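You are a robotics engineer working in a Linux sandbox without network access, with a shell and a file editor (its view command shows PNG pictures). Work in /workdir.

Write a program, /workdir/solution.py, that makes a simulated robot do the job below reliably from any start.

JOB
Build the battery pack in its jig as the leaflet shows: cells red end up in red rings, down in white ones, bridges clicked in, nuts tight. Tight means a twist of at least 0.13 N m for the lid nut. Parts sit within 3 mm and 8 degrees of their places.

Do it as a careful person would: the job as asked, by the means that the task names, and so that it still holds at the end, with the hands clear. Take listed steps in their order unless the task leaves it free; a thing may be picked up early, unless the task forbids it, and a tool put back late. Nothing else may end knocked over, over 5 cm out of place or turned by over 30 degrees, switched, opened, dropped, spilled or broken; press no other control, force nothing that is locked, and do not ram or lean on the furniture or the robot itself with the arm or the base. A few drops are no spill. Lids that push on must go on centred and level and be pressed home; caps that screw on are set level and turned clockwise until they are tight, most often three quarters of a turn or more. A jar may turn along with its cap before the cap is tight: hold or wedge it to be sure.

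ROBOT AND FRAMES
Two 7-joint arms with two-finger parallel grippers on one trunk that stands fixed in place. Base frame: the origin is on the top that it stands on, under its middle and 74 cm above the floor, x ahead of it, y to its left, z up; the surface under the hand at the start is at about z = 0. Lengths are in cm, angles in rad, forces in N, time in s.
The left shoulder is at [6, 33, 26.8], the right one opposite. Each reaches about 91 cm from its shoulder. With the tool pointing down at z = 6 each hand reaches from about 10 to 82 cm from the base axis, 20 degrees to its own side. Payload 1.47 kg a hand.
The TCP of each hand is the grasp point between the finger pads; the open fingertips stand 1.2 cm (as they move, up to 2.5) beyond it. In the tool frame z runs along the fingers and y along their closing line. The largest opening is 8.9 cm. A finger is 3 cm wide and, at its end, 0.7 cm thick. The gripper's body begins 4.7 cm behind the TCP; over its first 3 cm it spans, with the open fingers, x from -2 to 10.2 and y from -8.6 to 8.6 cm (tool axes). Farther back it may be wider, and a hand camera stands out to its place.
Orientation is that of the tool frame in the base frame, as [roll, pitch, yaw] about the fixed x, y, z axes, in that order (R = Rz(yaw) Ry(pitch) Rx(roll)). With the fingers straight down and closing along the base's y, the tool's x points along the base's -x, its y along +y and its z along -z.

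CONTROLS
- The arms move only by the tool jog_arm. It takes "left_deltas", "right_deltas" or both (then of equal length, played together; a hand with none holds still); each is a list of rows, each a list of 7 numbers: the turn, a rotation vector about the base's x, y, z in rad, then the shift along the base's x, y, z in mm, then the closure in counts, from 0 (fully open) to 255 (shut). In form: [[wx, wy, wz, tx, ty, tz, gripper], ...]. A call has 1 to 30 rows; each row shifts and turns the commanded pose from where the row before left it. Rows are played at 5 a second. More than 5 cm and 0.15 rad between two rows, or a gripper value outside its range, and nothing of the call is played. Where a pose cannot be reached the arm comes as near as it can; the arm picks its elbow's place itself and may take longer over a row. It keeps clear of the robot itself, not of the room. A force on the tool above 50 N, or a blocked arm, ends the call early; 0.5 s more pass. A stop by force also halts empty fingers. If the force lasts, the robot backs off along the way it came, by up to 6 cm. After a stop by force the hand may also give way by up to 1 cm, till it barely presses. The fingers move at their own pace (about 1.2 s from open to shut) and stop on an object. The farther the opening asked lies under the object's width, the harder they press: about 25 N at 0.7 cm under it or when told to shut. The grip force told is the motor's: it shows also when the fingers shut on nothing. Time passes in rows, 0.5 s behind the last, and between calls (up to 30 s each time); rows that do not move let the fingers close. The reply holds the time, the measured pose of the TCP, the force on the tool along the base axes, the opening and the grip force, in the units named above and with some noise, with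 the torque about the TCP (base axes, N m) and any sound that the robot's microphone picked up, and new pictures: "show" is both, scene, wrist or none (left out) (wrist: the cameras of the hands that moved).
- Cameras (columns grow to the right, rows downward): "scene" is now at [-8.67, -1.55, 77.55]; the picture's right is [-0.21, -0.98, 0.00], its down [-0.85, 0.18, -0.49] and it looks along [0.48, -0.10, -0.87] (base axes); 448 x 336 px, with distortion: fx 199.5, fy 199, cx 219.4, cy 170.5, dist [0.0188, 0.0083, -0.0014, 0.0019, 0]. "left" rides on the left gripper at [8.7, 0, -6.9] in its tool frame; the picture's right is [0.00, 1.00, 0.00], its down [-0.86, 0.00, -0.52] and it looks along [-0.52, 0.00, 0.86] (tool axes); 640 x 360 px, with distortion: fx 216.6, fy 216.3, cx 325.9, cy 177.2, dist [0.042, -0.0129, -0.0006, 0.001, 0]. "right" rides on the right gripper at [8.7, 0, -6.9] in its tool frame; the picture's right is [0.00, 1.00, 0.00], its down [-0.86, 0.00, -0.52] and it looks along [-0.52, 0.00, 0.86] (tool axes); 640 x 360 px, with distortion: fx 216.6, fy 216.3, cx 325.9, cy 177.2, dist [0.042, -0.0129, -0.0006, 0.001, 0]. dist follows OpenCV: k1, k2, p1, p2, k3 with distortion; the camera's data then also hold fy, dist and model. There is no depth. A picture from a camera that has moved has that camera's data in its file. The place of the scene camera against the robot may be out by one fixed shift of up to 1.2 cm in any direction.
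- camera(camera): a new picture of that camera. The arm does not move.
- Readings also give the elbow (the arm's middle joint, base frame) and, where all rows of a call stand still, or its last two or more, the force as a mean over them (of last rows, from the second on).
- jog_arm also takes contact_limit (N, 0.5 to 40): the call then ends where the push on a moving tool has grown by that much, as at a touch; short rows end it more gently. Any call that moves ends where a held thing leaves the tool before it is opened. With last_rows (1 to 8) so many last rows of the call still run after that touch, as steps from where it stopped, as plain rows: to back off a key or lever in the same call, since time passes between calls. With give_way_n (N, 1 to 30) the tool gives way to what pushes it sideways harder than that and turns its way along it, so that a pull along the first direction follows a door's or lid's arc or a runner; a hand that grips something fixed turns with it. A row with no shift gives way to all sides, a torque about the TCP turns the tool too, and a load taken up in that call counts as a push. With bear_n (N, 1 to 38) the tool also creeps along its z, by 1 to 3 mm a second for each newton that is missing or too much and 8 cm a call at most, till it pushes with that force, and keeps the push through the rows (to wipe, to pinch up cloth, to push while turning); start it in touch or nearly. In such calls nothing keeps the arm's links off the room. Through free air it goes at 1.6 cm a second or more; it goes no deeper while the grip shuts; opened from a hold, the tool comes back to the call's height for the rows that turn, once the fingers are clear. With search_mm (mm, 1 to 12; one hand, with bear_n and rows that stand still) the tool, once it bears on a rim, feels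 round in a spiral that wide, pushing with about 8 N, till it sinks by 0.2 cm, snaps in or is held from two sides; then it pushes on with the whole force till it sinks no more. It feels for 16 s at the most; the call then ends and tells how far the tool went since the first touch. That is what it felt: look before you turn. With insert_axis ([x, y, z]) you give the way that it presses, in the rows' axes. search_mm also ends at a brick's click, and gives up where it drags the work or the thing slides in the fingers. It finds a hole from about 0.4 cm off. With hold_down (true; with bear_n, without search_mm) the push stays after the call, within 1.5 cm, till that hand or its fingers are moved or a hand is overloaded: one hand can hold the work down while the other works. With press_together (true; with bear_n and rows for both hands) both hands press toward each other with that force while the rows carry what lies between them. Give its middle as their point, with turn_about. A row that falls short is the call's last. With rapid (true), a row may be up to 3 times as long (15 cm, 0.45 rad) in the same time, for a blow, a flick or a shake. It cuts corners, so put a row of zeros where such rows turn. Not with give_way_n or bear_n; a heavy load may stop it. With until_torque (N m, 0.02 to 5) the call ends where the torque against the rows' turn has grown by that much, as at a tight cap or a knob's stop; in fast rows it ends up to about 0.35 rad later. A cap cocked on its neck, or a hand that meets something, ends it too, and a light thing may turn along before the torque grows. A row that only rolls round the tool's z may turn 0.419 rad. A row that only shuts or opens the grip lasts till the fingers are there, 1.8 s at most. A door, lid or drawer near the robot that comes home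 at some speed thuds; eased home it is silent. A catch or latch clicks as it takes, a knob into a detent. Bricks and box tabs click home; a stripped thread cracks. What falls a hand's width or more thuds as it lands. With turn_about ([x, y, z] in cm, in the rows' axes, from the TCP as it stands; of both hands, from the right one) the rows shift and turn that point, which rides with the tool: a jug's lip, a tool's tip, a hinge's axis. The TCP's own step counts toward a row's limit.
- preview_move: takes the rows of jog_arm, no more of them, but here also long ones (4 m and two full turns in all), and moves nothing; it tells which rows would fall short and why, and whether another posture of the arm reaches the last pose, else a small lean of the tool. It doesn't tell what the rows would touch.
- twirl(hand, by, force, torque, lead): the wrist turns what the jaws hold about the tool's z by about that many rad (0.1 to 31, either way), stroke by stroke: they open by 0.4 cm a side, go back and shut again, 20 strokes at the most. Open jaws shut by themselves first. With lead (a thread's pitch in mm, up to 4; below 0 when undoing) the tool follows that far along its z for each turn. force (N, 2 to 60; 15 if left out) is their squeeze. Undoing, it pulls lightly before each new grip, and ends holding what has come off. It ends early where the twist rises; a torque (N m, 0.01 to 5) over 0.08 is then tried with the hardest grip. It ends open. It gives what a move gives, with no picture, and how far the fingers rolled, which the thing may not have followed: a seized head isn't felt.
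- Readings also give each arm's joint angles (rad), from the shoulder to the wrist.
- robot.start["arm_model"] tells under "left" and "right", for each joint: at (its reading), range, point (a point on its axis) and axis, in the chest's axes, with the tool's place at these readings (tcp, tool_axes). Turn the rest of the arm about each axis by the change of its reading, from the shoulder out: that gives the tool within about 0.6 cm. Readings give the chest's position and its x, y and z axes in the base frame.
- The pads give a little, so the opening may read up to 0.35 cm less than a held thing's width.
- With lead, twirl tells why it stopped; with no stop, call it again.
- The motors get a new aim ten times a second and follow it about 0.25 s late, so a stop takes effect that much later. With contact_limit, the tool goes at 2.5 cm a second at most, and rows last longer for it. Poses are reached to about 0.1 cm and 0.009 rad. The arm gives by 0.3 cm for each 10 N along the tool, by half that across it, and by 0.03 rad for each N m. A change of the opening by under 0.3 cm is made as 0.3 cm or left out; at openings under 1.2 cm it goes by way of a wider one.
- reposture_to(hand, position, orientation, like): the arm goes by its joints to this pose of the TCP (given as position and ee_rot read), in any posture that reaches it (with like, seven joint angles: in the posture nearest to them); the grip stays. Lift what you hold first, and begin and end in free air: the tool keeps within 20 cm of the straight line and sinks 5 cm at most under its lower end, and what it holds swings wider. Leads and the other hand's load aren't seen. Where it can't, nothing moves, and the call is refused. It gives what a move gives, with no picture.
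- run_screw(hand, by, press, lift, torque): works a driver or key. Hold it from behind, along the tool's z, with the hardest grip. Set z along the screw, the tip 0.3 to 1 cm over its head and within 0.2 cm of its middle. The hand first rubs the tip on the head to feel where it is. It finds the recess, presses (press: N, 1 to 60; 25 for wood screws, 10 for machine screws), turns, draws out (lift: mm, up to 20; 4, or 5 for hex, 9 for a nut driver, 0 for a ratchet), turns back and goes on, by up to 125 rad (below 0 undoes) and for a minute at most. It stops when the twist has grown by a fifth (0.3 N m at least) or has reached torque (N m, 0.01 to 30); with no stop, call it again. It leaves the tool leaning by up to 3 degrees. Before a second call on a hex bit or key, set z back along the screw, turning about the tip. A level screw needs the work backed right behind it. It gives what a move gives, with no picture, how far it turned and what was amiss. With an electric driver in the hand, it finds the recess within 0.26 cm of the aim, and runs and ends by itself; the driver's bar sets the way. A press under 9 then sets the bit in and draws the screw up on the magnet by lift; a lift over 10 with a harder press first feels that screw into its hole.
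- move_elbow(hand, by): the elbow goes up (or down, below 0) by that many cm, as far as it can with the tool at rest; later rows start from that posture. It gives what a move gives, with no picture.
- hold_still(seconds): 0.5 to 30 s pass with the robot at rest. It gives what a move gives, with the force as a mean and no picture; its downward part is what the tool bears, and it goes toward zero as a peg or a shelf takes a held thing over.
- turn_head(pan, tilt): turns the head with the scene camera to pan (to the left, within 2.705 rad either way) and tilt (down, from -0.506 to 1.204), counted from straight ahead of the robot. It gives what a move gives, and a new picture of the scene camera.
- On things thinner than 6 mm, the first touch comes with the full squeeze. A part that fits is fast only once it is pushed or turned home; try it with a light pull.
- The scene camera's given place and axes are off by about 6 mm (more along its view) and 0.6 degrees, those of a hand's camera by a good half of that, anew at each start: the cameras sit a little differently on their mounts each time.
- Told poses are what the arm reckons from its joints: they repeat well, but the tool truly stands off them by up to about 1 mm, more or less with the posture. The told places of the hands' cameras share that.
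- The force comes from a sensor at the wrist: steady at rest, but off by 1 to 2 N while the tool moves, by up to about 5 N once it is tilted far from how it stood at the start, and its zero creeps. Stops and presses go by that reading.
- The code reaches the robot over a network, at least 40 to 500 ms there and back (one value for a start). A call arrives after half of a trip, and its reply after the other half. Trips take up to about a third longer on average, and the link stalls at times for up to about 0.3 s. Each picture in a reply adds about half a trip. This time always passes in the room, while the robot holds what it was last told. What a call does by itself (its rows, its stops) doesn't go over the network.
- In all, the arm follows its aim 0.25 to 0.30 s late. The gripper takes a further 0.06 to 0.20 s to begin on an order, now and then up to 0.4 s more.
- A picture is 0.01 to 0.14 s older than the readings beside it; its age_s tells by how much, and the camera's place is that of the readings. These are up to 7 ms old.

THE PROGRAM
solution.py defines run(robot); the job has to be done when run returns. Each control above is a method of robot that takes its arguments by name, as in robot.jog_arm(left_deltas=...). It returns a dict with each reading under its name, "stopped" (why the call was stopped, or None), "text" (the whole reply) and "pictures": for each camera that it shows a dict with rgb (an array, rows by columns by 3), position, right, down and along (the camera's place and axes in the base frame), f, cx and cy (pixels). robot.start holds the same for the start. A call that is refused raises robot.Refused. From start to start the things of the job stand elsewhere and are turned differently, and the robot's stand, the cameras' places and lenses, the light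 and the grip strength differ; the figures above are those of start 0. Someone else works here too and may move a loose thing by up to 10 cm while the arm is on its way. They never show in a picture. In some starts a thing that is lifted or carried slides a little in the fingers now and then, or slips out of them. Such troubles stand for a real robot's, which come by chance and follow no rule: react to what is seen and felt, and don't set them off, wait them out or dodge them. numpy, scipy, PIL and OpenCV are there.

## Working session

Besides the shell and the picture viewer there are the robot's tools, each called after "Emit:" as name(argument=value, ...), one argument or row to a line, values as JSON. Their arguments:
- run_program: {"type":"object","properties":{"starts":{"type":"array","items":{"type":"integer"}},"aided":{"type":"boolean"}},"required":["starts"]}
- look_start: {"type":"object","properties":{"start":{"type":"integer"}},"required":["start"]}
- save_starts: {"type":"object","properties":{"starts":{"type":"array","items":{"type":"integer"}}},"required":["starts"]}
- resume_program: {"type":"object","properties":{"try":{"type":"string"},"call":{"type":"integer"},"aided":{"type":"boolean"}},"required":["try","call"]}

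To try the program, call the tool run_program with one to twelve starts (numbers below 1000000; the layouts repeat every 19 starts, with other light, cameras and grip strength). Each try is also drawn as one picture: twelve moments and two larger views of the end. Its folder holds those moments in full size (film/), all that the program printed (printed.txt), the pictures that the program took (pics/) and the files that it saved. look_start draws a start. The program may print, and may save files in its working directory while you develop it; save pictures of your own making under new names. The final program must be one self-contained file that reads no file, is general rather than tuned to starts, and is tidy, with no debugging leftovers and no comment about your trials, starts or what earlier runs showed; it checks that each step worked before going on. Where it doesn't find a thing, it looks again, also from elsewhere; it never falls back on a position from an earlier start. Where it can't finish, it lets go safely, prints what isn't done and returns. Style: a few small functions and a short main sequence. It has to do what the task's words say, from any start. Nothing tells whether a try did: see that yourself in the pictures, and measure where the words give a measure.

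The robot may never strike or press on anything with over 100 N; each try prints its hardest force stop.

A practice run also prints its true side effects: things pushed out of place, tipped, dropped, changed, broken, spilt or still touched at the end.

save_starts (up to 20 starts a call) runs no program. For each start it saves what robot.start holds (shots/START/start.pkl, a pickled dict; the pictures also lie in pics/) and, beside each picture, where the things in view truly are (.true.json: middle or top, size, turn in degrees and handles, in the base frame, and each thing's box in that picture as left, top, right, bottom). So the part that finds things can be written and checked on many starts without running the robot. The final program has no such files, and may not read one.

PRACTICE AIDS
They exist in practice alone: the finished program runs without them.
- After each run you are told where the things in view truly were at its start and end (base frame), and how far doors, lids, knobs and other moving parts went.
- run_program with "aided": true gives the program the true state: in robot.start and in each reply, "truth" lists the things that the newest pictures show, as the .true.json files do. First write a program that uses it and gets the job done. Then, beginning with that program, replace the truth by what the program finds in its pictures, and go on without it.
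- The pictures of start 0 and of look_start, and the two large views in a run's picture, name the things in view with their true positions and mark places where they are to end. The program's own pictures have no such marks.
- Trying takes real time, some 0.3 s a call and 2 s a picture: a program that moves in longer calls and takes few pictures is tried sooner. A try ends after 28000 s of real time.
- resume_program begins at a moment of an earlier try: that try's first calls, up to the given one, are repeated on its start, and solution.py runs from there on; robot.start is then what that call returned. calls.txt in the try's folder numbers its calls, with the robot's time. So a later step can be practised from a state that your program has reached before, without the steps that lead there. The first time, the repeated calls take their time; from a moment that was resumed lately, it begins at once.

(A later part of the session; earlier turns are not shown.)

```bash
cd /workdir; wc -l src/*.py; cat src/90_building.py
```

```text
  205 src/10_geometry.py
   65 src/20_things.py
   86 src/25_kinds.py
  250 src/30_vision.py
  196 src/40_arms.py
  192 src/50_bench.py
  264 src/60_finding.py
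  121 src/70_planning.py
  161 src/80_handling.py
  278 src/90_building.py
  101 src/dev.py
   43 src/exp_nut.py
 1962 total


# ---------------------------------------------------------------- building the pack

TIGHT = 0.17                     # N m, with a margin over the 0.13 that the job asks for
RUN_ON = 14                      # rad; leaves a nut just short of the lid, which a single tight nut would lever up
NUT_SEATS = [shift([x, 0, 10]) for x in ENDS]


def locate_pack(bench, view):
    """Fits the pack anew to a view, since it has some play in the jig."""
    view.scene = view.scene[2:]
    pack, support = fit(bench.stack, [view], bench.pack, (0.2, 0.2, 0, 0, 0, 0.01), (5, 3, 2))
    if support > 0.4:
        bench.pack = pack


def line_up(bench, arm, seat):
    """Measures the held part and the pack from one picture, and brings the part right over its seat."""
    kind = arm.load.kind
    over = aloft(bench, arm, bench.pack @ seat @ inv(arm.load.frame))
    aside = over[:3, 1] * np.sign(over[:3, 1] @ [-1, 0.1, 0]) * 7 * (kind.shape.radius > 5)
    travel(bench, arm, shift(aside) @ over, show="wrist")
    locate_pack(bench, inspect(bench, arm))
    tool = bench.pack @ seat @ inv(arm.load.frame)
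    check(arm.glide(aloft(bench, arm, tool)))
    check(arm.glide(raised(tool, kind.rim + 0.8), contact_limit=10))
    aim(arm, raised(tool, kind.rim + 0.8))


def above_seat(bench, arm, seat):
    middle = arm.load.kind.shape.middle
    return (apply(arm.held, middle) - apply(bench.pack @ seat, middle))[2]


def lower(bench, arm, seat, force):
    """Lowers the held part until it touches. Gives its height over its seat."""
    stopped = arm.glide(raised(arm.tool, -above_seat(bench, arm, seat) - 0.5), pace=0.2, contact_limit=force)
    if stopped and "force on the tool changed" not in stopped:
        raise Trouble(stopped)
    return above_seat(bench, arm, seat)


def bear(arm, force, steps=(np.zeros(6),) * 6, **options):
    """Presses straight down. Tells whether a search found its hole."""
    stopped = arm.play(steps, bear_n=force, insert_axis=[0, 0, -1], **options) or ""
    if "left the tool" in stopped:
        raise Trouble(stopped)
    return "it sank" in stopped


def lead_in(bench, arm, seat, force=9, height=0.55):
    """Leads the held part to within a height of its seat under a light press, feeling for the way if it catches."""
    for options in ({}, dict(search_mm=5)):
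        if lower(bench, arm, seat, 0.7 * force) < height:
            return True
        sank = bear(arm, force, **options)
        if sank or above_seat(bench, arm, seat) < height:
            return True
    return False


def click_home(bench, arm, seat):
    """Brings a bridge's pins into their holes and presses until it snaps."""
    if not lead_in(bench, arm, seat, height=0.33):
        return False
    for force, options in ((22, {}), (12, dict(search_mm=5)), (28, {})):
        if "snap" not in arm.heard:
            bear(arm, force, **options)
    return True


def load_borne(arm):
    """The downward pull on the hand at rest."""
    arm.call("hold_still", seconds=0.6)
    return -arm.read("mean force")[2]


def twirl(arm, by):
    """Turns the nut between the fingers clockwise. Tells whether it got tight."""
    arm.load = None
    arm.aim_width(NUTS.grasps[0].width + WIDE)
    stopped = arm.call("twirl", hand=arm.side, by=by, lead=0.7, torque=TIGHT)["stopped"] or ""
    if "nothing" in stopped:
        raise Trouble(stopped)
    return "rose to the torque" in stopped


def holds_fast(arm, free):
    """Whether the held part resists a light pull. The pull grows by steps, until it is felt or the part comes away."""
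    step, start = np.r_[0, 0, 0, 0.15 * Z], arm.tool
    for _ in range(15):
        check(arm.play([step]))
        if load_borne(arm) > free + 1:
            check(arm.play([-step]))
            return True
        if (arm.tool - start)[2, 3] > 0.9:
            break
    return False


def screw_on(bench, arm, seat):
    """Starts a nut on its rod under a light press, tries it with a light pull and runs it most of the way down."""
    free = load_borne(arm)
    if lead_in(bench, arm, seat, 4, 0.5):
        room = int((2.9 + arm.outward * arm.joints[0, 6]) / 0.3)
        step = np.r_[arm.tool[:3, 2] * 0.3, 0, 0, 0]
        bear(arm, 4, [-step] * (7 - room) + [step] * 7 + [0 * step], give_way_n=3,
             turn_about=(arm.held - arm.tool)[:3, 3].tolist())
    if not holds_fast(arm, free):
        return False
    twirl(arm, RUN_ON)
    return True


def reach_into(bench, kind, seat, grasp, play):
    """Brings a hand over a part that stands in its seat. Gives the arm and its pose at the grasp."""
    move = plan(bench, [Part(kind, bench.pack @ seat)], bench.pack @ seat @ kind.turns, [grasp])
    if not move:
        raise Trouble(f"the {kind.name} cannot be reached in its seat")
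    arm, tool = move.arm, inv(bench.pack) @ move.goal @ grasp.frame
    park(bench, arm.other)
    arm.aim_width(grasp.width + play)
    travel(bench, arm, raised(bench.pack @ tool, 3), show="wrist")
    locate_pack(bench, picture(bench, arm))
    aim(arm, raised(bench.pack @ tool, 2))
    return arm, bench.pack @ tool


def press_in(bench, seat):
    """Presses on a bridge that seems to stand in its seat. Tells whether it is right down after that."""
    grasp = Grasp(0, pose(DOWN, Z * (BRIDGE.high[2] + tip_reach(0) + 0.3)), 0.0)
    arm, tool = reach_into(bench, BRIDGES, seat, grasp, 0)
    arm.glide(raised(tool, -0.5), pace=0.2, contact_limit=4)
    bear(arm, 28)
    height = (arm.tool - tool)[2, 3] + 0.3
    let_go(arm)
    if height >= 0.15:
        bench.parts.append(Part(BRIDGES, raised(bench.pack @ seat, 0.4)))
    return height < 0.15


def reach_nut(bench, seat, height):
    """Puts open fingers round a nut that stands so high over its seat. Gives the arm."""
    grasp = NUTS.grasps[0]
    arm, tool = reach_into(bench, NUTS, seat, grasp._replace(frame=raised(grasp.frame, height)), WIDE)
    check(arm.glide(tool, pace=0.4, contact_limit=6))
    return arm


def try_nut(bench, seat):
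    """Makes sure that a nut which is seen on its rod is on the thread, or else takes it off."""
    arm = reach_nut(bench, seat, 0.5)
    free = load_borne(arm)
    grip(arm, NUTS, raised(bench.pack @ seat, 0.6), NUTS.grasps[0].width)
    if not holds_fast(arm, free):
        raise Trouble("a nut lay loose on its rod")
    let_go(arm)
    return True


def tighten(bench, seat):
    """Turns a nut that is on its rod until it is tight. Tells whether it got so."""
    arm = reach_nut(bench, seat, 0.15)
    tight = any(twirl(arm, 20) for _ in range(4))
    let_go(arm)
    return tight


def seated(bench, views, kind, seat):
    """Whether the views show a part of the kind in its seat."""
    place = bench.pack @ seat
    frame, support = fit(kind.shape, views, place, (0.15, 0.15, 0.15, 0.02, 0.02, 0.03), (5, 3, 2))
    return credit(kind, views, frame, support) > SURE and offset(frame, place)[0] < 0.5


def regain(bench, kind, seat):
    """Looks for a part that has gone missing. Tells whether it is in its seat."""
    targets = [part.middle * [1, 1, 0] for part in bench.lost[-1:]] + [(bench.pack @ seat)[:3, 3]]
    side = 5 * next(bench.sides)
    sights = [(target + sign * side, 22, yaw) for target in targets for sign, yaw in ((1, 0), (-1, np.pi))]
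    views = list(glimpses(bench, sights))
    secure = {BRIDGES: press_in, NUTS: try_nut}.get(kind)
    if seated(bench, views[-2:], kind, seat) and (not secure or secure(bench, seat)):
        return True
    spot(bench, views)
    search(bench, [kind])
    return False


def attempt(bench, kind, seat):
    """Takes one step toward having a part of the kind in its seat. Tells whether it is there."""
    if bench.missing(kind) and regain(bench, kind, seat):
        return True
    if not bench.loose(kind):
        raise Trouble(f"no {kind.name} was found")
    parts = [part for part in bench.loose(kind) if norm((part.middle - bench.pack[:3, 3])[:2] / [4.2, 7]) < 1]
    parts = parts or bench.loose(kind)
    ready = [part for part in parts if kind is not NUTS or part.frame[2, 2] > 0.998]
    grasps = [grasp for grasp in kind.grasps
              if grasp.cost < (0.1 if kind is NUTS else 3) and (seat @ grasp.frame)[2, 2] < -0.8]
    move = plan(bench, ready, bench.pack @ seat @ kind.turns, grasps)
    if not move or move.cost > 10 and not move.part.laid:
        relay(bench, parts, kind.rests[int(seat[2, 2] < 0)])
        return False
    turned = inv(bench.pack) @ move.goal
    if not take(bench, move):
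        return False
    if abs(move.arm.width - move.grasp.width) > 0.13:
        raise Trouble(f"the {kind.name} lies askew in the fingers")
    home = {BRIDGES: click_home, NUTS: screw_on}.get(kind, lead_in)
    for _ in range(3):
        line_up(bench, move.arm, turned)
        move.arm.heard = ""
        if home(bench, move.arm, turned):
            let_go(move.arm)
            if kind is BRIDGES and move.arm.heard.rfind("snap") <= move.arm.heard.rfind("pop"):
                raise Trouble("a bridge did not click in")
            if not seated(bench, [picture(bench, move.arm)], kind, seat):
                raise Trouble(f"the {kind.name} is not seen in its place")
            return True
    raise Trouble(f"the {kind.name} did not go into its place")


def insist(bench, trials, step, *arguments):
    """Repeats a step until it tells that it is done, clearing the hands after each trouble. Tells whether it did."""
    troubled = False
    for _ in range(trials):
        try:
            if troubled:
                recover(bench)
            troubled = False
            if step(bench, *arguments):
                return True
        except Trouble as trouble:
            troubled = True
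            print(f"Trying again: {str(trouble).split(';')[0]}.")
    return False


def seats(colours):
    """Each step of the leaflet: a kind of part and its seat in the pack's frame."""
    cells = [(CELLS, shift([*pocket, POCKET_FLOOR]) @ CELLS.rests[colour != "red"])
             for pocket, colour in zip(POCKETS, colours)]
    bridges = [(BRIDGES, shift([x, 0, 6.9]) @ spin(np.pi / 2)) for x, _ in POCKETS[:3]]
    nuts = [(NUTS, seat) for seat in NUT_SEATS]
    return [*cells, (UPPERS, raised(UP, 5.9)), *bridges, (BOARDS, raised(UP, 8.4)), (LIDS, raised(UP, 8.6)), *nuts]


def build(bench):
    """Goes through the leaflet's steps."""
    for kind, seat in seats(survey(bench)):
        if not insist(bench, 14, attempt, kind, seat):
            raise Trouble(f"the {kind.name} could not be fitted")
        bench.stack = Shape(*bench.stack.solids, *kind.shape.placed(seat))
        bench.built.append(kind)
    for seat in NUT_SEATS[1], NUT_SEATS[0], NUT_SEATS[1]:
        if not insist(bench, 3, tighten, seat):
            raise Trouble("a nut did not get tight")


def withdraw(bench):
    """Sets down whatever is held and takes both hands out of the way."""
    recover(bench)
    for arm in bench.arms:
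        park(bench, arm)
    return True


def run(robot):
    bench = Bench(robot)
    try:
        build(bench)
        print("The pack is built.")
    except Trouble as trouble:
        left = [kind.name for kind in KINDS if bench.built.count(kind) < kind.count]
        print(f"Stopped because {trouble}. Not done: {', '.join(left + ['tightening the nuts'])}.")
    insist(bench, 3, withdraw)
```

```bash
cd /workdir; cat src/80_handling.py src/70_planning.py
```

```text
# ---------------------------------------------------------------- taking and setting down

def backed(tool, distance=1.5):
    return tool @ shift(-Z * distance)


def aim(arm, goal):
    """Brings the tool to a pose nearby as exactly as the arm can."""
    for _ in range(3):
        if not near(arm.tool, goal, 0.07, 0.01):
            check(arm.glide(goal))


def refresh(bench, arm, part):
    """Fits a part anew to the hand's picture, unless it is hidden. Tells whether it still lies about as was thought."""
    view, kind, old = picture(bench, arm), part.kind, part.frame
    bench.lose(part)
    for seen in part.views:
        seen.scene = bench.bodies()
    sights = apply(old, kind.shape.skin(1.0)) - view.camera[:3, 3]
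    if np.mean(view.depth(unit(sights), view.scene) < norm(sights) - 1) < 0.6:
        merit, frame = relocate(bench, part)
        if merit < SURE + 0.05:
            raise Trouble(f"the {kind.name} is not where it was")
        part.frame = frame
    bench.parts.append(bench.lost.pop())
    return near(part.frame, old, 1.2, 0.2)


def grip(arm, kind, frame, width):
    """Shuts the fingers on a part at a pose and makes sure that they hold it."""
    stopped = arm.set_width(0)
    if stopped or abs(arm.width - width) > 0.4:
        arm.set_width(max(width, arm.width) + NARROW)
        raise Trouble(f"the fingers missed the {kind.name}")
    arm.load, arm.sources = Part(kind, inv(arm.tool) @ frame), []


def take(bench, move):
    """Looks closely at the move's part and takes it. Tells whether it did; if not, the move needs a new plan."""
    arm, part, grasp = move.arm, move.part, move.grasp
    park(bench, arm.other)
    arm.aim_width(grasp.width + WIDE)
    travel(bench, arm, raised(backed(part.frame @ move.turn @ grasp.frame), 4.5), show="wrist")
    if not refresh(bench, arm, part):
        return False
    tool = part.frame @ move.turn @ grasp.frame
    if np.isinf(crowding(bench, raised(tool, 0.05), grasp.width, WIDE - 0.2, bench.obstacles(part))):
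        return False
    aim(arm, raised(backed(tool), 4.5))
    bench.lose(part)
    arm.shunned.append(tool)
    check(arm.glide(backed(tool), tool, pace=0.5, contact_limit=6))
    arrive(arm, tool)
    grip(arm, part.kind, part.frame @ move.turn, grasp.width)
    arm.sources.append(arm.held)
    arm.shunned.pop()
    bench.lost.pop()
    check(arm.glide(raised(arm.tool, 2), pace=0.7))
    return True


def inspect(bench, arm):
    """Finds from the hand's picture how its part lies in the fingers, where it may have slid. Gives the view."""
    view, kind, held = picture(bench, arm), arm.load.kind, arm.held
    spread = np.r_[np.maximum((0.07, 0.15, 0.07), 0.4 * abs(arm.tool[2, :3])), 0.01, 0.03, 0.015]
    fits = [fit(kind.shape, [view], raised(held, -slide), spread, (8, 4, 2), arm.tool[:3, :3])
            for slide in (0, 0.7, 1.4, 2.1)]
    frame, support = max(fits, key=lambda result: result[1] - 0.08 * offset(result[0], held)[0])
    if arm.width < 0.6 or support < 0.3:
        raise Trouble(f"the {kind.name} is not in the hand as it was")
    slide = (apply(held, kind.shape.middle) - apply(frame, kind.shape.middle))[2]
    arm.load.frame = inv(arm.tool) @ raised(frame, slide * (abs(slide) < 0.45))
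    view.scene.append((kind.shape, frame))
    return view


def let_go(arm):
    """Opens the fingers a little and draws them off the part."""
    arm.load = None
    check(arm.set_width(arm.width + NARROW))
    check(arm.glide(backed(arm.tool), raised(backed(arm.tool), 5), pace=1.5, show="wrist"))


def set_down(bench, arm, goals):
    """Sets the held part down at the easiest of some poses."""
    kind, grasp = arm.load.kind, inv(arm.load.frame)
    tools = np.array([raised(goal @ grasp, 0.3) for goal in goals]).reshape(-1, 4, 4)
    costs, wrists = efforts(bench, [arm], tools, round(arm.width, 1), NARROW, bench.obstacles())
    costs += 0.2 * abs(wrists - arm.joints[0, 6])
    if np.isinf(costs.min(initial=np.inf)):
        raise Trouble(f"there is no place to set the {kind.name} down")
    tool = tools[costs.argmin()]
    travel(bench, arm, raised(tool, 2.5))
    arm.glide(raised(tool, -0.9), pace=0.2, contact_limit=4)
    bench.parts.append(Part(kind, goals[costs.argmin()]))
    let_go(arm)


def hand_over(bench, move, grasp):
    """Passes the part that the move's arm holds to the other hand."""
    giver, taker = move.arm, move.arm.other
    travel(bench, giver, move.goal @ move.grasp.frame, show="wrist")
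    inspect(bench, giver)
    tool = giver.held @ grasp.frame
    taker.aim_width(grasp.width + WIDE)
    travel(bench, taker, backed(tool, 14))
    check(taker.glide(backed(tool, 3), pace=2))
    aim(taker, backed(tool, 3))
    check(taker.glide(tool, pace=0.4, contact_limit=6))
    grip(taker, giver.load.kind, giver.held, grasp.width)
    giver.load = None
    check(giver.set_width(giver.width + NARROW))
    check(giver.glide(backed(giver.tool, 14), pace=1.5))
    park(bench, giver)


def clear_way(bench, part):
    """A move that takes a part to a free place, or else a part that hems it in, and the way it will lie there."""
    skin = apply(part.frame, part.kind.shape.skin(0.5))
    hemming = [other for other in bench.parts
               if other is not part and other.kind.shape.distance(apply(inv(other.frame), skin)) < 2.5]
    for other in part, *hemming:
        ups = (other.frame @ other.kind.turns)[:, 2, :3]
        for rest in sorted(other.kind.rests, key=lambda rest: -(ups @ rest[2, :3]).max())[:2]:
            move = plan(bench, [other], berths(bench, other.kind, rest, other), other.kind.grasps)
            if move:
                return move, rest
    bench.lose(part)
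    raise Trouble(f"there is no way to take the {part.kind.name}")


def relay(bench, parts, rest):
    """Moves one of the parts to where it lies free and the right way up, or else makes room to do so."""
    part = min(parts, key=lambda part: angle(part.frame[2, :3], rest[2, :3]))
    move, grasp = plan(bench, [part], berths(bench, part.kind, rest, part), part.kind.grasps), None
    if not move or move.cost > 11:
        move, grasp = min((move, None), plan_handover(bench, part, rest), key=price)
    if not move:
        move, rest = clear_way(bench, part)
    if take(bench, move):
        if grasp:
            hand_over(bench, move, grasp)
        set_down(bench, move.arm.other if grasp else move.arm, berths(bench, move.part.kind, rest))


def recover(bench):
    """After a trouble, sets down what a hand still holds and lifts both hands clear."""
    for arm in sorted(bench.arms, key=lambda arm: arm.load is not None):
        if arm.load:
            arm.call("hold_still", seconds=1.5)
        if arm.load and arm.width > 0.6:
            rest = max(arm.load.kind.rests, key=lambda rest: rest[2, :3] @ arm.held[2, :3])
            set_down(bench, arm, [*berths(bench, arm.load.kind, rest), *arm.sources])
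        if arm.load:
            bench.lost.append(Part(arm.load.kind, arm.held))
        arm.load = None
        if not arm.parked:
            check(arm.glide(backed(arm.tool), aloft(bench, arm, backed(arm.tool))))


# ---------------------------------------------------------------- choosing grasps

WIDE, NARROW = 1.1, 0.5          # by how much the fingers open round a part to take it, and to let it go

Move = collections.namedtuple("Move", "cost arm part turn grasp goal")


def crowding(bench, tool, width, play, obstacles):
    """The cost of how near the hand comes to the table and the obstacles: inf where it would touch."""
    tips = np.mgrid[-1.5:1.6:0.5, -1:2:2, 1:2].reshape(3, -1).T * [1, (width + play) / 2 + 0.7, tip_reach(width)]
    points = apply(tool, np.vstack([gripper(width).corners, tips]))
    room = (points[:, 2] - bench.ground(points)).min()
    if room > 0.12:
        points = apply(inv(tool), obstacles)
        points = points[(points[:, 2] < 3.5) & (norm(points[:, :2]) < 12)]
        room = min(room, gripper(round(width + play, 1)).distance(points))
    return 2.5 * np.exp(-room / 0.25) if room > 0.12 else np.inf


def leaning(tools):
    """The cost of each tool pose's lean from straight down."""
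    return np.where(tools[:, 2, 2] < -0.25, 4 * (1 + tools[:, 2, 2]), np.inf)


def efforts(bench, arms, tools, width, play, obstacles):
    """For each arm and tool pose, the cost of getting there and the wrist's angle."""
    costs, wrists = np.tile(leaning(tools), (len(arms), 1)), np.zeros((len(arms), len(tools)))
    for index in np.flatnonzero(np.isfinite(costs[0])):
        costs[:, index] += crowding(bench, tools[index], width, play, obstacles)
    free = np.isfinite(costs[0])
    for row, arm in enumerate(arms if free.any() else ()):
        over = np.array([aloft(bench, arm, tool) for tool in tools[free]])
        strain, wrist = (found.reshape(2, -1) for found in strains(bench, arm, np.vstack([tools[free], over])))
        costs[row, free] += strain.mean(0)
        wrists[row, free] = wrist[0]
    return costs, wrists


def plan(bench, parts, goals, grasps):
    """The easiest move that carries one of the parts to one of the goals by one of the grasps, or None."""
    moves = [Move(np.inf, *[None] * 5)]
    obstacles = {part: bench.obstacles(part) for part in parts}
    for grasp, part in itertools.product(grasps, parts):
        starts, ends = part.frame @ part.kind.turns @ grasp.frame, goals @ grasp.frame
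        if grasp.cost + leaning(starts).min() + leaning(ends).min(initial=np.inf) >= moves[-1].cost - 1:
            continue
        takes, before = efforts(bench, bench.arms, starts, grasp.width, WIDE, obstacles[part])
        if np.isfinite(takes).any():
            puts, after = efforts(bench, bench.arms, ends, grasp.width, NARROW, obstacles[part])
            takes += [[arm.parked] + 0.15 * abs(wrists - arm.joints[0, 6]) for arm, wrists in zip(bench.arms, before)]
            costs = grasp.cost + takes[..., None] + puts[:, None] + 0.2 * abs(before[..., None] - after[:, None])
            side, turn, goal = np.unravel_index(costs.argmin(), costs.shape)
            if costs.min() < moves[-1].cost:
                moves.append(Move(costs.min(), bench.arms[side], part, part.kind.turns[turn], grasp, goals[goal]))
    return moves[-1] if len(moves) > 1 else None


def berths(bench, kind, rest, without=None):
    """Poses at a few free and flat places where a part can be set down, turned every way that there is room for."""
    rest = shift(apply(rest, kind.shape.middle) * [-1, -1, 0]) @ rest
    half_x, half_y, _ = apply(rest, kind.shape.corners).max(0) + 0.6
    ring = outline(0, 0, half_x, half_y, 0.6, 1.5)[0]
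    spots = apply(bench.jig, np.mgrid[-33:34:3, -21:10:1.5, 0:1].reshape(3, -1).T)
    turns = np.array(SPINS[::2])
    feet = spots[:, None, None] + np.vstack([ring, ring / 2]) @ turns[:, :3, :3].swapaxes(1, 2)
    heights = bench.ground(feet)
    rooms = cKDTree(bench.obstacles(without)[:, :2]).query(feet[..., :2], distance_upper_bound=7)[0].min(2)
    fits = (np.ptp(heights, axis=2) == 0) & (heights[..., 0] < 1) & (rooms > 1)
    worth = np.where(fits, np.minimum(rooms, 6), -np.inf).max(1) + 2 * fits.mean(1)
    worth -= 0.12 * norm(spots[:, :2] - [30, 0]) + np.maximum(22 - spots[:, 0], 0)
    found = []
    for _ in range(3):
        best = worth.argmax()
        found += [shift([*spots[best, :2], height]) @ turn @ rest
                  for turn, height in zip(turns[fits[best]], heights[best, fits[best], 0])]
        worth[norm(spots - spots[best]) < 9] = -np.inf
    return np.array(found).reshape(-1, 4, 4)


def meeting(bench, giver, given, taken):
    """The cost and the pose of a part at which two hands can hold it in the air by these two grasps."""
    across = unit(given[:3, 2] - taken[:3, 2])
    down = unit(np.cross(np.cross(across, given[:3, 2] + taken[:3, 2] - 0.01 * given[:3, 0]), across))
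    basis = np.array([np.cross(across, down), across, down]) * [[giver.outward], [-giver.outward], [-1]]
    frames = np.array([pose(rot(Z * yaw) @ rot(Y * roll) @ basis, (ahead, 0, 27))
                       for yaw in (0, -0.4, 0.4) for roll in np.arange(-3, 3, 0.5) for ahead in (34, 44)])
    costs, postures = 0, []
    for arm, grasp in ((giver, given), (giver.other, taken)):
        joints, reached = arm.chain.postures(frames @ grasp)
        costs += np.where(reached, arm.chain.strain(joints, bench.surroundings(arm, arm.other.rest)), np.inf)
        postures.append(arm.chain.balls(joints))
    room = np.minimum(gaps(postures[0][:, :18], postures[1]), gaps(postures[0], postures[1][:, :18]))
    costs[room < MARGIN + 0.5] = np.inf
    return costs.min(), frames[costs.argmin()]


def price(choice):
    return choice[0].cost if choice[0] else np.inf


def plan_handover(bench, part, rest):
    """A move that carries a part into the air, and the grasp by which the other hand can set it down so."""
    kind, obstacles, takes, plans = part.kind, bench.obstacles(part), [], []
    for grasp in kind.grasps:
        costs = efforts(bench, bench.arms, part.frame @ kind.turns @ grasp.frame, grasp.width, WIDE, obstacles)[0]
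        takes += [Move(grasp.cost + row.min(), arm, part, kind.turns[row.argmin()], grasp, None)
                  for arm, row in zip(bench.arms, costs) if np.isfinite(row.min())]
    upright = [grasp for grasp in kind.grasps if (rest @ grasp.frame)[2, 2] < -0.99 and grasp.cost < 2.5]
    pairs = itertools.product(takes, upright, kind.turns[::max(1, len(kind.turns) // 8)])
    for take, grasp, turn in sorted(pairs, key=lambda pair: pair[0].cost + pair[1].cost):
        between = inv(take.grasp.frame) @ turn @ grasp.frame
        points = apply(between, gripper(round(grasp.width + WIDE, 1)).skin(0.6))
        room = gripper(round(take.grasp.width + NARROW, 1)).distance(points)
        if room > 0.35 and len(plans) < 10:
            cost, frame = meeting(bench, take.arm, take.grasp.frame, turn @ grasp.frame)
            if np.isfinite(cost):
                plans.append((take._replace(cost=take.cost + grasp.cost + cost + 1 / room, goal=frame),
                              grasp._replace(frame=turn @ grasp.frame)))
    return min(plans, key=price, default=(None, None))
```

```bash
cd /workdir; cat src/50_bench.py src/60_finding.py
```

```text
# ---------------------------------------------------------------- the bench, and moving and looking over it

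GRAIN = 0.25                     # of the maps of the table


class Bench:
    """The arms and what is known of the table: the jig, the pack with what is built into it, and what lies loose."""

    def __init__(self, robot):
        readings = dict(robot.start)
        self.arms = left, right = [Arm(robot, side, readings) for side in ("left", "right")]
        left.other, right.other = right, left
        self.jig = self.pack = shift((28, 0, PLATE)) @ spin(-np.pi / 2)     # where to look first
        self.stack = None
        self.built, self.parts = [], []
        self.lost = []           # parts that could not be had where they were thought to be
        self.sides = itertools.cycle(circle(5)[[1, 3, 0, 2, 4]])     # from which to look for them, in turn

    def ground(self, points):
        """Height of the table under points, with room kept round the leaflet, the bag, the mast and the walls."""
        along, ahead, _ = np.moveaxis(apply(inv(self.jig), points), -1, 0)
        height = np.where((abs(along) < 30) & (abs(ahead) < 12), PLATE, 0.0)
        height = np.where((abs(along) < 4) & (abs(ahead) < 3), PLATE + POCKET_FLOOR, height)
        for _, x, y, half_x, half_y, _, _, high in STANDS:
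            height = np.where((abs(along - x) < half_x) & (abs(ahead - y) < half_y), PLATE + high, height)
        height = np.where((abs(along) < 33) & (ahead > 16.5), np.minimum((ahead - 14.5) * 1.4, 28), height)
        height = np.where((along > 38) & (abs(ahead - 4) < 14), 13, height)
        height = np.where(norm(points[..., :2]) < 6, 3, height)
        return np.where((along > 63) | (ahead > 38), 40, height)

    def floor(self, ceiling):
        """A function that gives the height of what could bear something at points, if it is under the ceiling."""
        def cells(points):
            return tuple(np.moveaxis(np.clip(points[..., :2] / GRAIN + 300.5, 0, 599).astype(int), -1, 0))

        tops, obstacles = np.zeros((600, 600), "f4"), self.obstacles()
        np.maximum.at(tops, cells(obstacles), obstacles[:, 2])
        for operation in (cv2.MORPH_CLOSE, cv2.MORPH_OPEN):
            tops = cv2.morphologyEx(tops, operation, np.ones((3, 3)))
        tops *= tops < ceiling
        return lambda points: np.maximum(self.ground(points), tops[cells(points)])

    def surroundings(self, arm, others=None):
        """Balls that an arm has to keep off: the mast, the wall to the right and the other arm, as in a posture."""
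        balls = arm.other.chain.balls(arm.other.joints if others is None else others)[0]
        balls[:, 3] += MARGIN
        return np.vstack([MAST, [*apply(self.jig, (1059, 0, 30)), 1000], balls])

    def holes(self):
        """The floors of the cups and the pockets, in which cells can stand."""
        return ([self.jig @ shift([*cup, 0]) for cup in CUPS]
                + [self.pack @ shift([*pocket, POCKET_FLOOR]) for pocket in POCKETS])

    def bodies(self, without=None):
        fixed = [(JIG, self.jig), (self.stack, self.pack)] if self.stack else []
        return fixed + [(part.kind.shape, part.frame) for part in self.parts if part is not without]

    def obstacles(self, without=None):
        return np.vstack([apply(frame, shape.skin(0.3)) for shape, frame in self.bodies(without)])

    def lose(self, part):
        self.parts.remove(part)
        self.lost.append(part)

    def loose(self, kind):
        return [part for part in self.parts if part.kind is kind]

    def missing(self, kind):
        return kind.count - self.built.count(kind) - len(self.loose(kind))


def check(stopped):
    if stopped:
        raise Trouble(stopped)


def arrive(arm, goal):
    if not near(arm.tool, goal, 0.5, 0.06):
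        raise Trouble("the arm fell short of a pose")


def aloft(bench, arm, frame, extra=0.0):
    """The pose raised until the hand and its load clear everything on the table."""
    points = apply(frame, arm.hull())
    return raised(frame, max((np.maximum(bench.ground(points) + 3, CRUISE) + extra - points[:, 2]).max(), 0))


def route(bench, arm, goal):
    """Poses up, across and over the goal."""
    start, end = aloft(bench, arm, arm.tool), aloft(bench, arm, goal)
    (first, last), reached = arm.chain.postures(np.array([start, end]))
    if not reached[1]:
        raise Trouble("a pose is out of reach")
    first[6] += 2 * np.pi * round((arm.joints[0, 6] - first[6]) / (2 * np.pi))
    between = arm.chain.tools(np.linspace(first, last, int(abs(last - first).max() / 0.28) + 2))[1:-1]
    between[:, 0, 3] = np.minimum(between[:, 0, 3], bench.jig[0, 3] + 16)
    return [start, *(aloft(bench, arm, frame) for frame in between), end]


def follow(bench, arm, joints, frames):
    """The postures in which the arm passes through poses, and their strains: inf from where it runs into trouble."""
    postures = [joints]
    for frame in frames:
        postures.append(arm.chain.solve(frame[None], postures[-1], 4)[0])
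    postures = np.vstack(postures[1:])
    costs = arm.chain.strain(postures, bench.surroundings(arm))
    costs[np.logical_and.accumulate(np.isinf(costs))] = 20
    return postures, np.where(np.logical_or.accumulate(np.isinf(costs)), np.inf, costs)


def travel(bench, arm, goal, **options):
    """Takes the tool up, over everything and down to the goal. If need be, the arm changes posture in the open."""
    arm.shunned.append(goal)
    frames = route(bench, arm, goal)
    out = follow(bench, arm, arm.joints, [*frames, goal])[1]
    postures, back = follow(bench, arm, arm.chain.postures(goal[None])[0], [goal, *frames[::-1]])
    if out[-1] > min(back[0] + 2, 19):
        detour = 0.2 * np.arange(len(frames))
        leave, enter = (out[:-1] + detour).argmin(), 1 + (back[1:] + detour).argmin()
        check(arm.glide(frames[0], *frames[:leave], aloft(bench, arm, frames[leave], 5)))
        frames = frames[-enter:]
        check(arm.reposture(aloft(bench, arm, frames[0], 5), postures[enter]))
    check(arm.glide(frames[0], *frames, frames[-1], goal, **options))
    if not near(arm.tool, goal, 0.5, 0.06):
        check(arm.glide(goal, **options))
    arrive(arm, goal)
    arm.shunned.pop()


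def park(bench, arm):
    if not arm.parked:
        rest = arm.rest
        travel(bench, arm, arm.chain.tools(rest)[0])
        if abs(arm.joints - rest)[0, 0] > 0.25:
            check(arm.reposture(arm.tool, rest[0]))
        arm.parked = True


def strains(bench, arm, tools):
    """How awkward it is for the arm to reach each tool pose with the other one parked, and the wrist's angles."""
    joints, reached = arm.chain.postures(tools)
    costs = arm.chain.strain(joints, bench.surroundings(arm, arm.other.rest))
    apart = ((tools - np.reshape(arm.shunned, (-1, 1, 4, 4))) ** 2).sum(2) * [2, 2, 2, 0.01]
    costs = costs * (1 + np.exp(-apart[..., 3]).sum(0)) + 3 * np.exp(-apart.sum(2)).sum(0)
    return np.where(reached, costs, np.inf), joints[:, 6]


def vantage(bench, arm, target, distance, yaw):
    """The cost of an easy tool pose that views the target from about that distance and side, and the pose."""
    choices = list(itertools.product((0, -0.4, 0.4, -0.8, 0.8, -1.6, 1.6), (0.15, -0.1, 0.4, -0.35, 0.6)))
    frames = []
    for swing, tilt in choices:
        turn = rot(Z * (yaw + swing)) @ DOWN @ rot(Y * tilt)
        frames.append(aloft(bench, arm, pose(turn, target - turn @ (EYE + distance * GAZE))))
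    costs = strains(bench, arm, np.array(frames))[0] + abs(np.array(choices) - [0, 0.15]) @ [4, 4]
    return costs.min(), frames[costs.argmin()]


def picture(bench, arm):
    """The view of the arm's camera, from the last reply if that has one."""
    pictures = arm.readings["pictures"]
    if arm.side not in pictures:
        pictures = arm.call("camera", camera=arm.side)["pictures"]
    view = View(pictures[arm.side], arm.mount, arm.grey)
    view.hand = [(arm.hand, arm.tool)]
    view.scene = bench.bodies()
    view.balance(apply(bench.jig, np.mgrid[-29:30, -11:12, 0:1].reshape(3, -1).T))
    arm.grey = view.grey
    for part in bench.parts:
        part.views.append(view)
    return view


def look(bench, arms, target, distance, yaw):
    """A view of the target by whichever of the arms gets one more easily, and with less glare."""
    choices = [(*vantage(bench, arm, target, distance, yaw), arm) for arm in arms]
    cost, frame, arm = min(choices, key=lambda choice: choice[0] + 3 * choice[2].parked + choice[2].glare)
    if np.isinf(cost):
        raise Trouble("there is no view of a place")
    park(bench, arm.other)
    arm.aim_width(OPEN)
    travel(bench, arm, frame, show="wrist")
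    return picture(bench, arm)


def glimpses(bench, sights):
    """Views of targets, each from a distance and a side, but for those that cannot be had."""
    for sight in sights:
        with contextlib.suppress(Trouble):
            yield look(bench, bench.arms, *sight)


# ---------------------------------------------------------------- finding things

SURE = 0.3                       # the least merit of a fit that counts


def stencil(solids, yaw):
    """A filter that answers to the outline of some solids from above, at a turn."""
    dims = np.array([solid[1:6] for solid in solids])
    reach = int((norm(abs(dims[:, :2]) + dims[:, 2:4]).max() + 1) / GRAIN)
    spots = np.mgrid[-reach:reach + 1, -reach:reach + 1].transpose(1, 2, 0) * GRAIN @ rot(Z * yaw)[:2, :2]
    beyond = np.min([beyond_outline(spots[..., 0] - x, spots[..., 1] - y, *size) for x, y, *size in dims], 0)
    inside, round_it = beyond < 0, (beyond > 0.3) & (beyond < 1)
    return (inside / inside.sum() - 0.7 * round_it / round_it.sum()).astype("f4")


def guesses(bench, views, kind, count, middle, reach, ceiling=0):
    """Rough poses at which the views show a kind's colours, for each way it can lie on what is under the ceiling."""
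    spots = np.mgrid[-reach[0]:reach[0]:GRAIN, -reach[1]:reach[1]:GRAIN, 0:1][..., 0].transpose(1, 2, 0)
    spots += middle
    on_table = (bench.ground(spots) < 2) & (spots[..., 0] > -4)
    overhang = np.ones([int(1.3 * kind.shape.high[0] / GRAIN)] * 2)
    spots[..., 2] = cv2.dilate(np.where(on_table, bench.floor(ceiling)(spots), 0), overhang)
    layers = {colour: [view.unexplained(colour) for view in views] for colour in set(sum(kind.keys, []))}

    @functools.cache
    def heat(colour, height):
        total = sum(cv2.remap(layer, view.project(spots + Z * height).astype("f4"), None, cv2.INTER_LINEAR)
                    for view, layer in zip(views, layers[colour]))
        return total[..., 0] / (total[..., 1] + 0.3) * on_table

    found = []
    for rest, colours in zip(kind.rests, kind.keys):
        keys = [[solid for solid in kind.shape.placed(rest) if solid[0] == colour] for colour in colours]
        heats = [heat(colour, round(max(high - 0.2, low) if high - low < 2.5 else (low + high) / 2, 1))
                 for (colour, *_, low, high), *_ in keys]
        half_x, half_y = keys[0][0][3:5]
        yaws = np.arange(12 if abs(half_x - half_y) > 0.1 else 1) * np.pi / 12
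        scores = np.array([np.mean([cv2.filter2D(layer, -1, stencil(key, yaw)) for key, layer in zip(keys, heats)], 0)
                           for yaw in yaws])
        for _ in range(count):
            turn, row, column = np.unravel_index(scores.argmax(), scores.shape)
            found.append((scores.max(), shift(spots[row, column]) @ spin(yaws[turn]) @ rest))
            scores[:, norm(spots - spots[row, column]) < 0.5 + max(half_x, half_y) * 0.6] = 0
    return [frame for score, frame in found if score > 0.15]


def find_pack(bench, view):
    """Finds the lower holder by its rings, which are all bright in red light. Tells whether it did."""
    holder = lower_holder(["unknown"] * 6)
    spots = np.mgrid[-4:4.1:0.2, -3:3.1:0.2].transpose(1, 2, 0)
    radii = norm(spots[:, :, None] - POCKETS).min(2)
    pattern = (np.exp(-((radii - 1.12) / 0.25) ** 2) + 0.4 * (radii < 0.45)).astype("f4")
    spots = np.mgrid[-30:30:0.2, -20:20:0.2, RING_TOP:2][..., 0].transpose(1, 2, 0)
    matches = []
    for yaw in np.arange(-0.6, 0.61, 0.1):
        frame = bench.pack @ spin(yaw)
        scores = cv2.matchTemplate(view.colour_at(view.project(apply(frame, spots)))[..., 0], pattern,
                                   cv2.TM_CCOEFF_NORMED)
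        row, column = np.unravel_index(scores.argmax(), scores.shape)
        matches.append((scores.max(), frame @ shift(spots[row + 20, column + 15] * [1, 1, 0])))
    score, frame = max(matches, key=lambda match: match[0])
    if score > 0.3:
        bench.jig = bench.pack = fit(holder, [view], frame, (0.3, 0.3, 0, 0, 0, 0.1), (3, 2))[0]
    return score > 0.3


def ring_colours(views, pack):
    """The colour of each pocket's ring."""
    rings = apply(pack, [circle(24) * 1.12 + [x, y, RING_TOP] for x, y in POCKETS])
    redness = np.median([tone(view.colour_at(view.project(rings)))[..., 0] for view in views], (0, 2))
    return ["red" if value > 0.27 else "white" for value in redness]


def calibrate(bench, arm, views):
    """Finds how the camera sits on the hand, and the pack's exact pose, from views all round. Tells if it did."""
    def place(numbers):
        mount = arm.mount @ pose(rot(numbers[3:6]), numbers[:3])
        return bench.pack @ shift([*numbers[6:8], 0]) @ spin(numbers[8]), [view.told @ mount for view in views]

    for view in views:
        view.scene = []
    for solids, reaches in (((), (10, 5)), (bench.stack.solids, (3, 2, 2))):
        shape = Shape(PLATE_TOP, *solids, ground="mat")
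        numbers, support = adjust(shape, views, place, [0.4] * 3 + [0.006] * 3 + [0.5, 0.5, 0.03], reaches)
        bench.jig = bench.pack = place(numbers)[0]
        arm.mount = arm.mount @ pose(rot(numbers[3:6]), numbers[:3])
    return support > 0.5


def best_views(views, shape, frame):
    """Up to three views from different sides that show most of a posed shape, from as near as can be."""
    points, chosen = apply(frame, shape.skin(1.0)), []
    sights = np.array([view.camera[:3, 3] - frame[:3, 3] for view in views])
    worth = np.array([view.sees(points, 0).mean() for view in views]) / norm(sights)
    while len(chosen) < 3 and worth.max() > 0.005:
        chosen.append(views[worth.argmax()])
        worth[unit(sights) @ unit(sights[worth.argmax()]) > 0.98] = 0
    return chosen


def settled(bench, kind, frame):
    """The pose in which a part comes to rest if it is laid level where it is, the nearest way up."""
    turn, middle = frame[:3, :3], apply(frame, kind.shape.middle)
    ups = [rest[2, :3] for rest in kind.rests] + [unit(turn[2] * [1, 1, 0])] * (kind in (CELLS, NUTS))
    up = turn @ max(ups, key=lambda up: up @ turn[2])
    turn = rot(unit(np.cross(up, Z)) * angle(up, Z)) @ turn
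    points = kind.shape.skin(0.2) - kind.shape.middle
    lowest = (points @ turn[2]).min()
    points = points[points @ turn[2] < max(0, lowest + 0.9)]
    floor = bench.floor(middle[2] + lowest + kind.shape.radius * np.sin(angle(up, Z)) + 0.6)
    for step in (0.1, 0.03, 0.01):
        tips = Rotation.from_rotvec(np.vstack([0 * Z, circle(12) * step])).as_matrix()
        for _ in range(8):
            offsets = points @ (tips @ turn).swapaxes(1, 2)
            heights = (floor(offsets + middle) - offsets[..., 2]).max(1) + 0.3 * step * (np.arange(13) > 0)
            turn, middle[2] = tips[heights.argmin()] @ turn, heights.min()
            if not heights.argmin():
                break
    return pose(turn, middle - turn @ kind.shape.middle)


def underneath(bench, kind, frame):
    """The height of each point of a posed part, and the heights of the floor close round it."""
    points = apply(frame, kind.shape.skin(0.3))
    return points[:, 2:], bench.floor(points[:, 2].min() + 2)(points[:, None] + circle(6) * 0.4)


def uneven(bench, kind, frame):
    """Whether there is a step or a thing under a posed part, so that it may lie at any slant."""
    return np.ptp(underneath(bench, kind, frame)[1]) > 0.1


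def supported(bench, kind, frame):
    """The pose moved up or down, if need be, so that the part neither floats nor sinks into what bears it."""
    if kind is CELLS and abs(frame[2, 2]) > 0.8:      # it may be wedged at any height in a cup or a pocket
        return frame
    heights, floors = underneath(bench, kind, frame)
    return raised(frame, np.clip(0, (floors - heights).min(1).max(), (floors - heights).max()))


def is_level(frame):
    return abs(frame[2, 2]) > 0.95


def best(fits):
    return max(fits, key=lambda result: result[0])


def credit(kind, views, frame, support):
    """The merit of a fit. A lid's underside looks much like a corner of the plate, so it has to fit better."""
    return (support * colouring(kind.shape, views, frame)) ** (2 if kind is LIDS and frame[2, 2] < 0 else 1)


def slanted(bench, views, kind, frame, reach):
    """Fits a part at any slant. Gives a merit, less a little for that freedom, and its pose."""
    frame = fit(kind.shape, views, frame, (0.4, 0.4, 0.4, 0.25, 0.25, 0.2), (reach, reach // 2 + 1))[0]
    frame, support = fit(kind.shape, views, supported(bench, kind, frame), (0.3, 0.3, 0.05, 0.1, 0.1, 0.1), (3, 2))
    return credit(kind, views, frame, support) - 0.1, frame


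def leanings(bench, frame):
    """Poses of a cell that seems to stand at frame, if in truth it leans that way out of a cup or a pocket."""
    rest, middle = CELLS.rests[int(frame[2, 2] < 0)], apply(frame, CELL.middle)
    axes = [np.cross(Z, middle - hole[:3, 3]) for hole in bench.holes()]
    return [nudged(hole @ rest, np.r_[0.3 * Z, unit(axis) * tilt], hole[:3, 3] + Z)
            for hole, axis in zip(bench.holes(), axes) if 0.25 < norm(axis) < 2.6 for tilt in (0.15, 0.3, 0.45)]


def examine(bench, views, kind, frame, reach):
    """Fits a part within reach pixels of a pose, at rest on the table if it may be. Gives a merit and its pose."""
    views, support = best_views(views, kind.shape, frame), 0.0
    starts = leanings(bench, frame) if kind is CELLS and abs(frame[2, 2]) > 0.8 else []
    for reaches in ((reach, reach // 2 + 1), (2, 2)) * bool(views):
        frame, support = fit(kind.shape, views, settled(bench, kind, frame), (0.6, 0.6, 0, 0, 0, 0.25), reaches)
    merit = credit(kind, views, frame, support)
    if not views or merit >= (0.75 if uneven(bench, kind, frame) else 0.4):
        return merit, frame
    starts = starts * (merit < 0.4) + [frame] * (merit > 0.08)
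    return best([(merit, frame), *(slanted(bench, views, kind, start, reach) for start in starts)])


def relocate(bench, part):
    """The merit and the pose of a part in its newest view. Earlier views help to tell a slant."""
    kind, newest = part.kind, [part.views[-1]]
    merit, frame = examine(bench, newest, kind, part.frame, 8)
    fits = [(merit + 0.05, frame)]
    if merit < 0.75 or frame[2, 2] < 0.95:
        lowest = apply(part.frame, kind.shape.skin(1.0))[:, 2].min()
        starts = guesses(bench, newest, kind, 1, part.middle, (5, 5), lowest + 0.6)
        fits += [examine(bench, newest, kind, start, 8) for start in starts]
    merit, frame = best(fits)
    if merit < (0.85 if uneven(bench, kind, frame) else 0.6) or not (is_level(frame) and is_level(part.frame)):
        views, middle = best_views(part.views, kind.shape, frame), apply(frame, kind.shape.middle)
        tipped = [part.frame, *(nudged(frame, np.r_[0 * Z, tip], middle) for tip in circle(6) * 0.5)]
        fits = [*(examine(bench, views, kind, start, 6) for worth, start in fits if worth > merit / 3),
                *(slanted(bench, views, kind, start, 6) for start in tipped)]
        if best(fits)[0] > merit / 2:
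            frame, support = fit(kind.shape, newest, best(fits)[1], (0.3, 0.3, 0, 0, 0, 0.03), (5, 3, 2))
            merit = max(merit, credit(kind, newest, frame, support))
    return merit, frame


def adopt(bench, views, kind, starts):
    """Adds to the bench the missing parts of a kind that the views show near the given poses; level ones first."""
    for view in views:
        view.scene = bench.bodies()
    fitted = [examine(bench, views, kind, frame, 6) for frame in starts]
    for merit, frame in sorted(fitted, key=lambda result: -result[0] - 0.1 * is_level(result[1])):
        core = apply(frame, kind.shape.middles[:1])
        apart = all(shape.distance(apply(inv(other), core)) > 0.1 for shape, other in bench.bodies()[1:])
        doubts = sum(norm(part.middle - apply(frame, kind.shape.middle)) < 1.5 for part in bench.lost)
        if bench.missing(kind) and merit > SURE + min(0.1 * doubts, 0.3) and apart:
            bench.parts.append(Part(kind, frame, views))


def spot(bench, views):
    """Adds to the bench all the missing parts that the views show. One that was lost may lie on top of things."""
    if bench.missing(CELLS):
        adopt(bench, views, CELLS, [hole @ rest for hole in bench.holes() for rest in CELLS.rests[:2]])
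    for kind in KINDS:
        if bench.missing(kind):
            for view in views:
                view.scene = bench.bodies()
            count, middle = bench.missing(kind) + (kind is NUTS), apply(bench.jig, (0, -9, 0))
            adopt(bench, views, kind, [frame for ceiling in ((0, 3, CRUISE) if bench.lost else (0,))
                                       for frame in guesses(bench, views, kind, count, middle, (28, 50), ceiling)])


def search(bench, kinds):
    """Looks all over the table, until no part of these kinds is missing."""
    places = [(-20, -14, np.pi), (-26, 3, 0), (0, -20, np.pi), (0, 7, 0), (26, 3, 0), (20, -14, np.pi), (-42, -6, 0)]
    sights = ((apply(bench.jig, (x, y, 0)), 30, yaw) for x, y, yaw in places if any(map(bench.missing, kinds)))
    views = []
    for view in glimpses(bench, sights):
        views.append(view)
        spot(bench, views[-3:])
    if any(map(bench.missing, kinds)):
        del bench.lost[:-1]


def survey(bench):
    """Finds the pack, calibrates both hand cameras on it and finds the parts. Gives the rings' colours."""
    for step in ((0, 0, 0), (-14, 0, 0), (14, 0, 0), (0, 10, 0)):
        view = look(bench, bench.arms[1:], apply(bench.jig, step), 40, 0)
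        if find_pack(bench, view):
            break
    else:
        raise Trouble("the lower holder was not found")
    bench.stack, views = lower_holder(ring_colours([view], bench.pack)), []
    for arm in bench.arms[::-1]:
        side = arm.outward
        for distance in (27, 33):
            own = [look(bench, [arm], apply(bench.jig, (side * x, y, 0)), distance, side * yaw)
                   for x, y, yaw in ((-8, 0, 0), (-2, -7, np.pi / 2), (-8, -2, np.pi))]
            if calibrate(bench, arm, own):
                break
        views += own
    colours = ring_colours(views, bench.pack)
    bench.stack = lower_holder(colours)
    spot(bench, views)
    search(bench, KINDS)
    return colours
```

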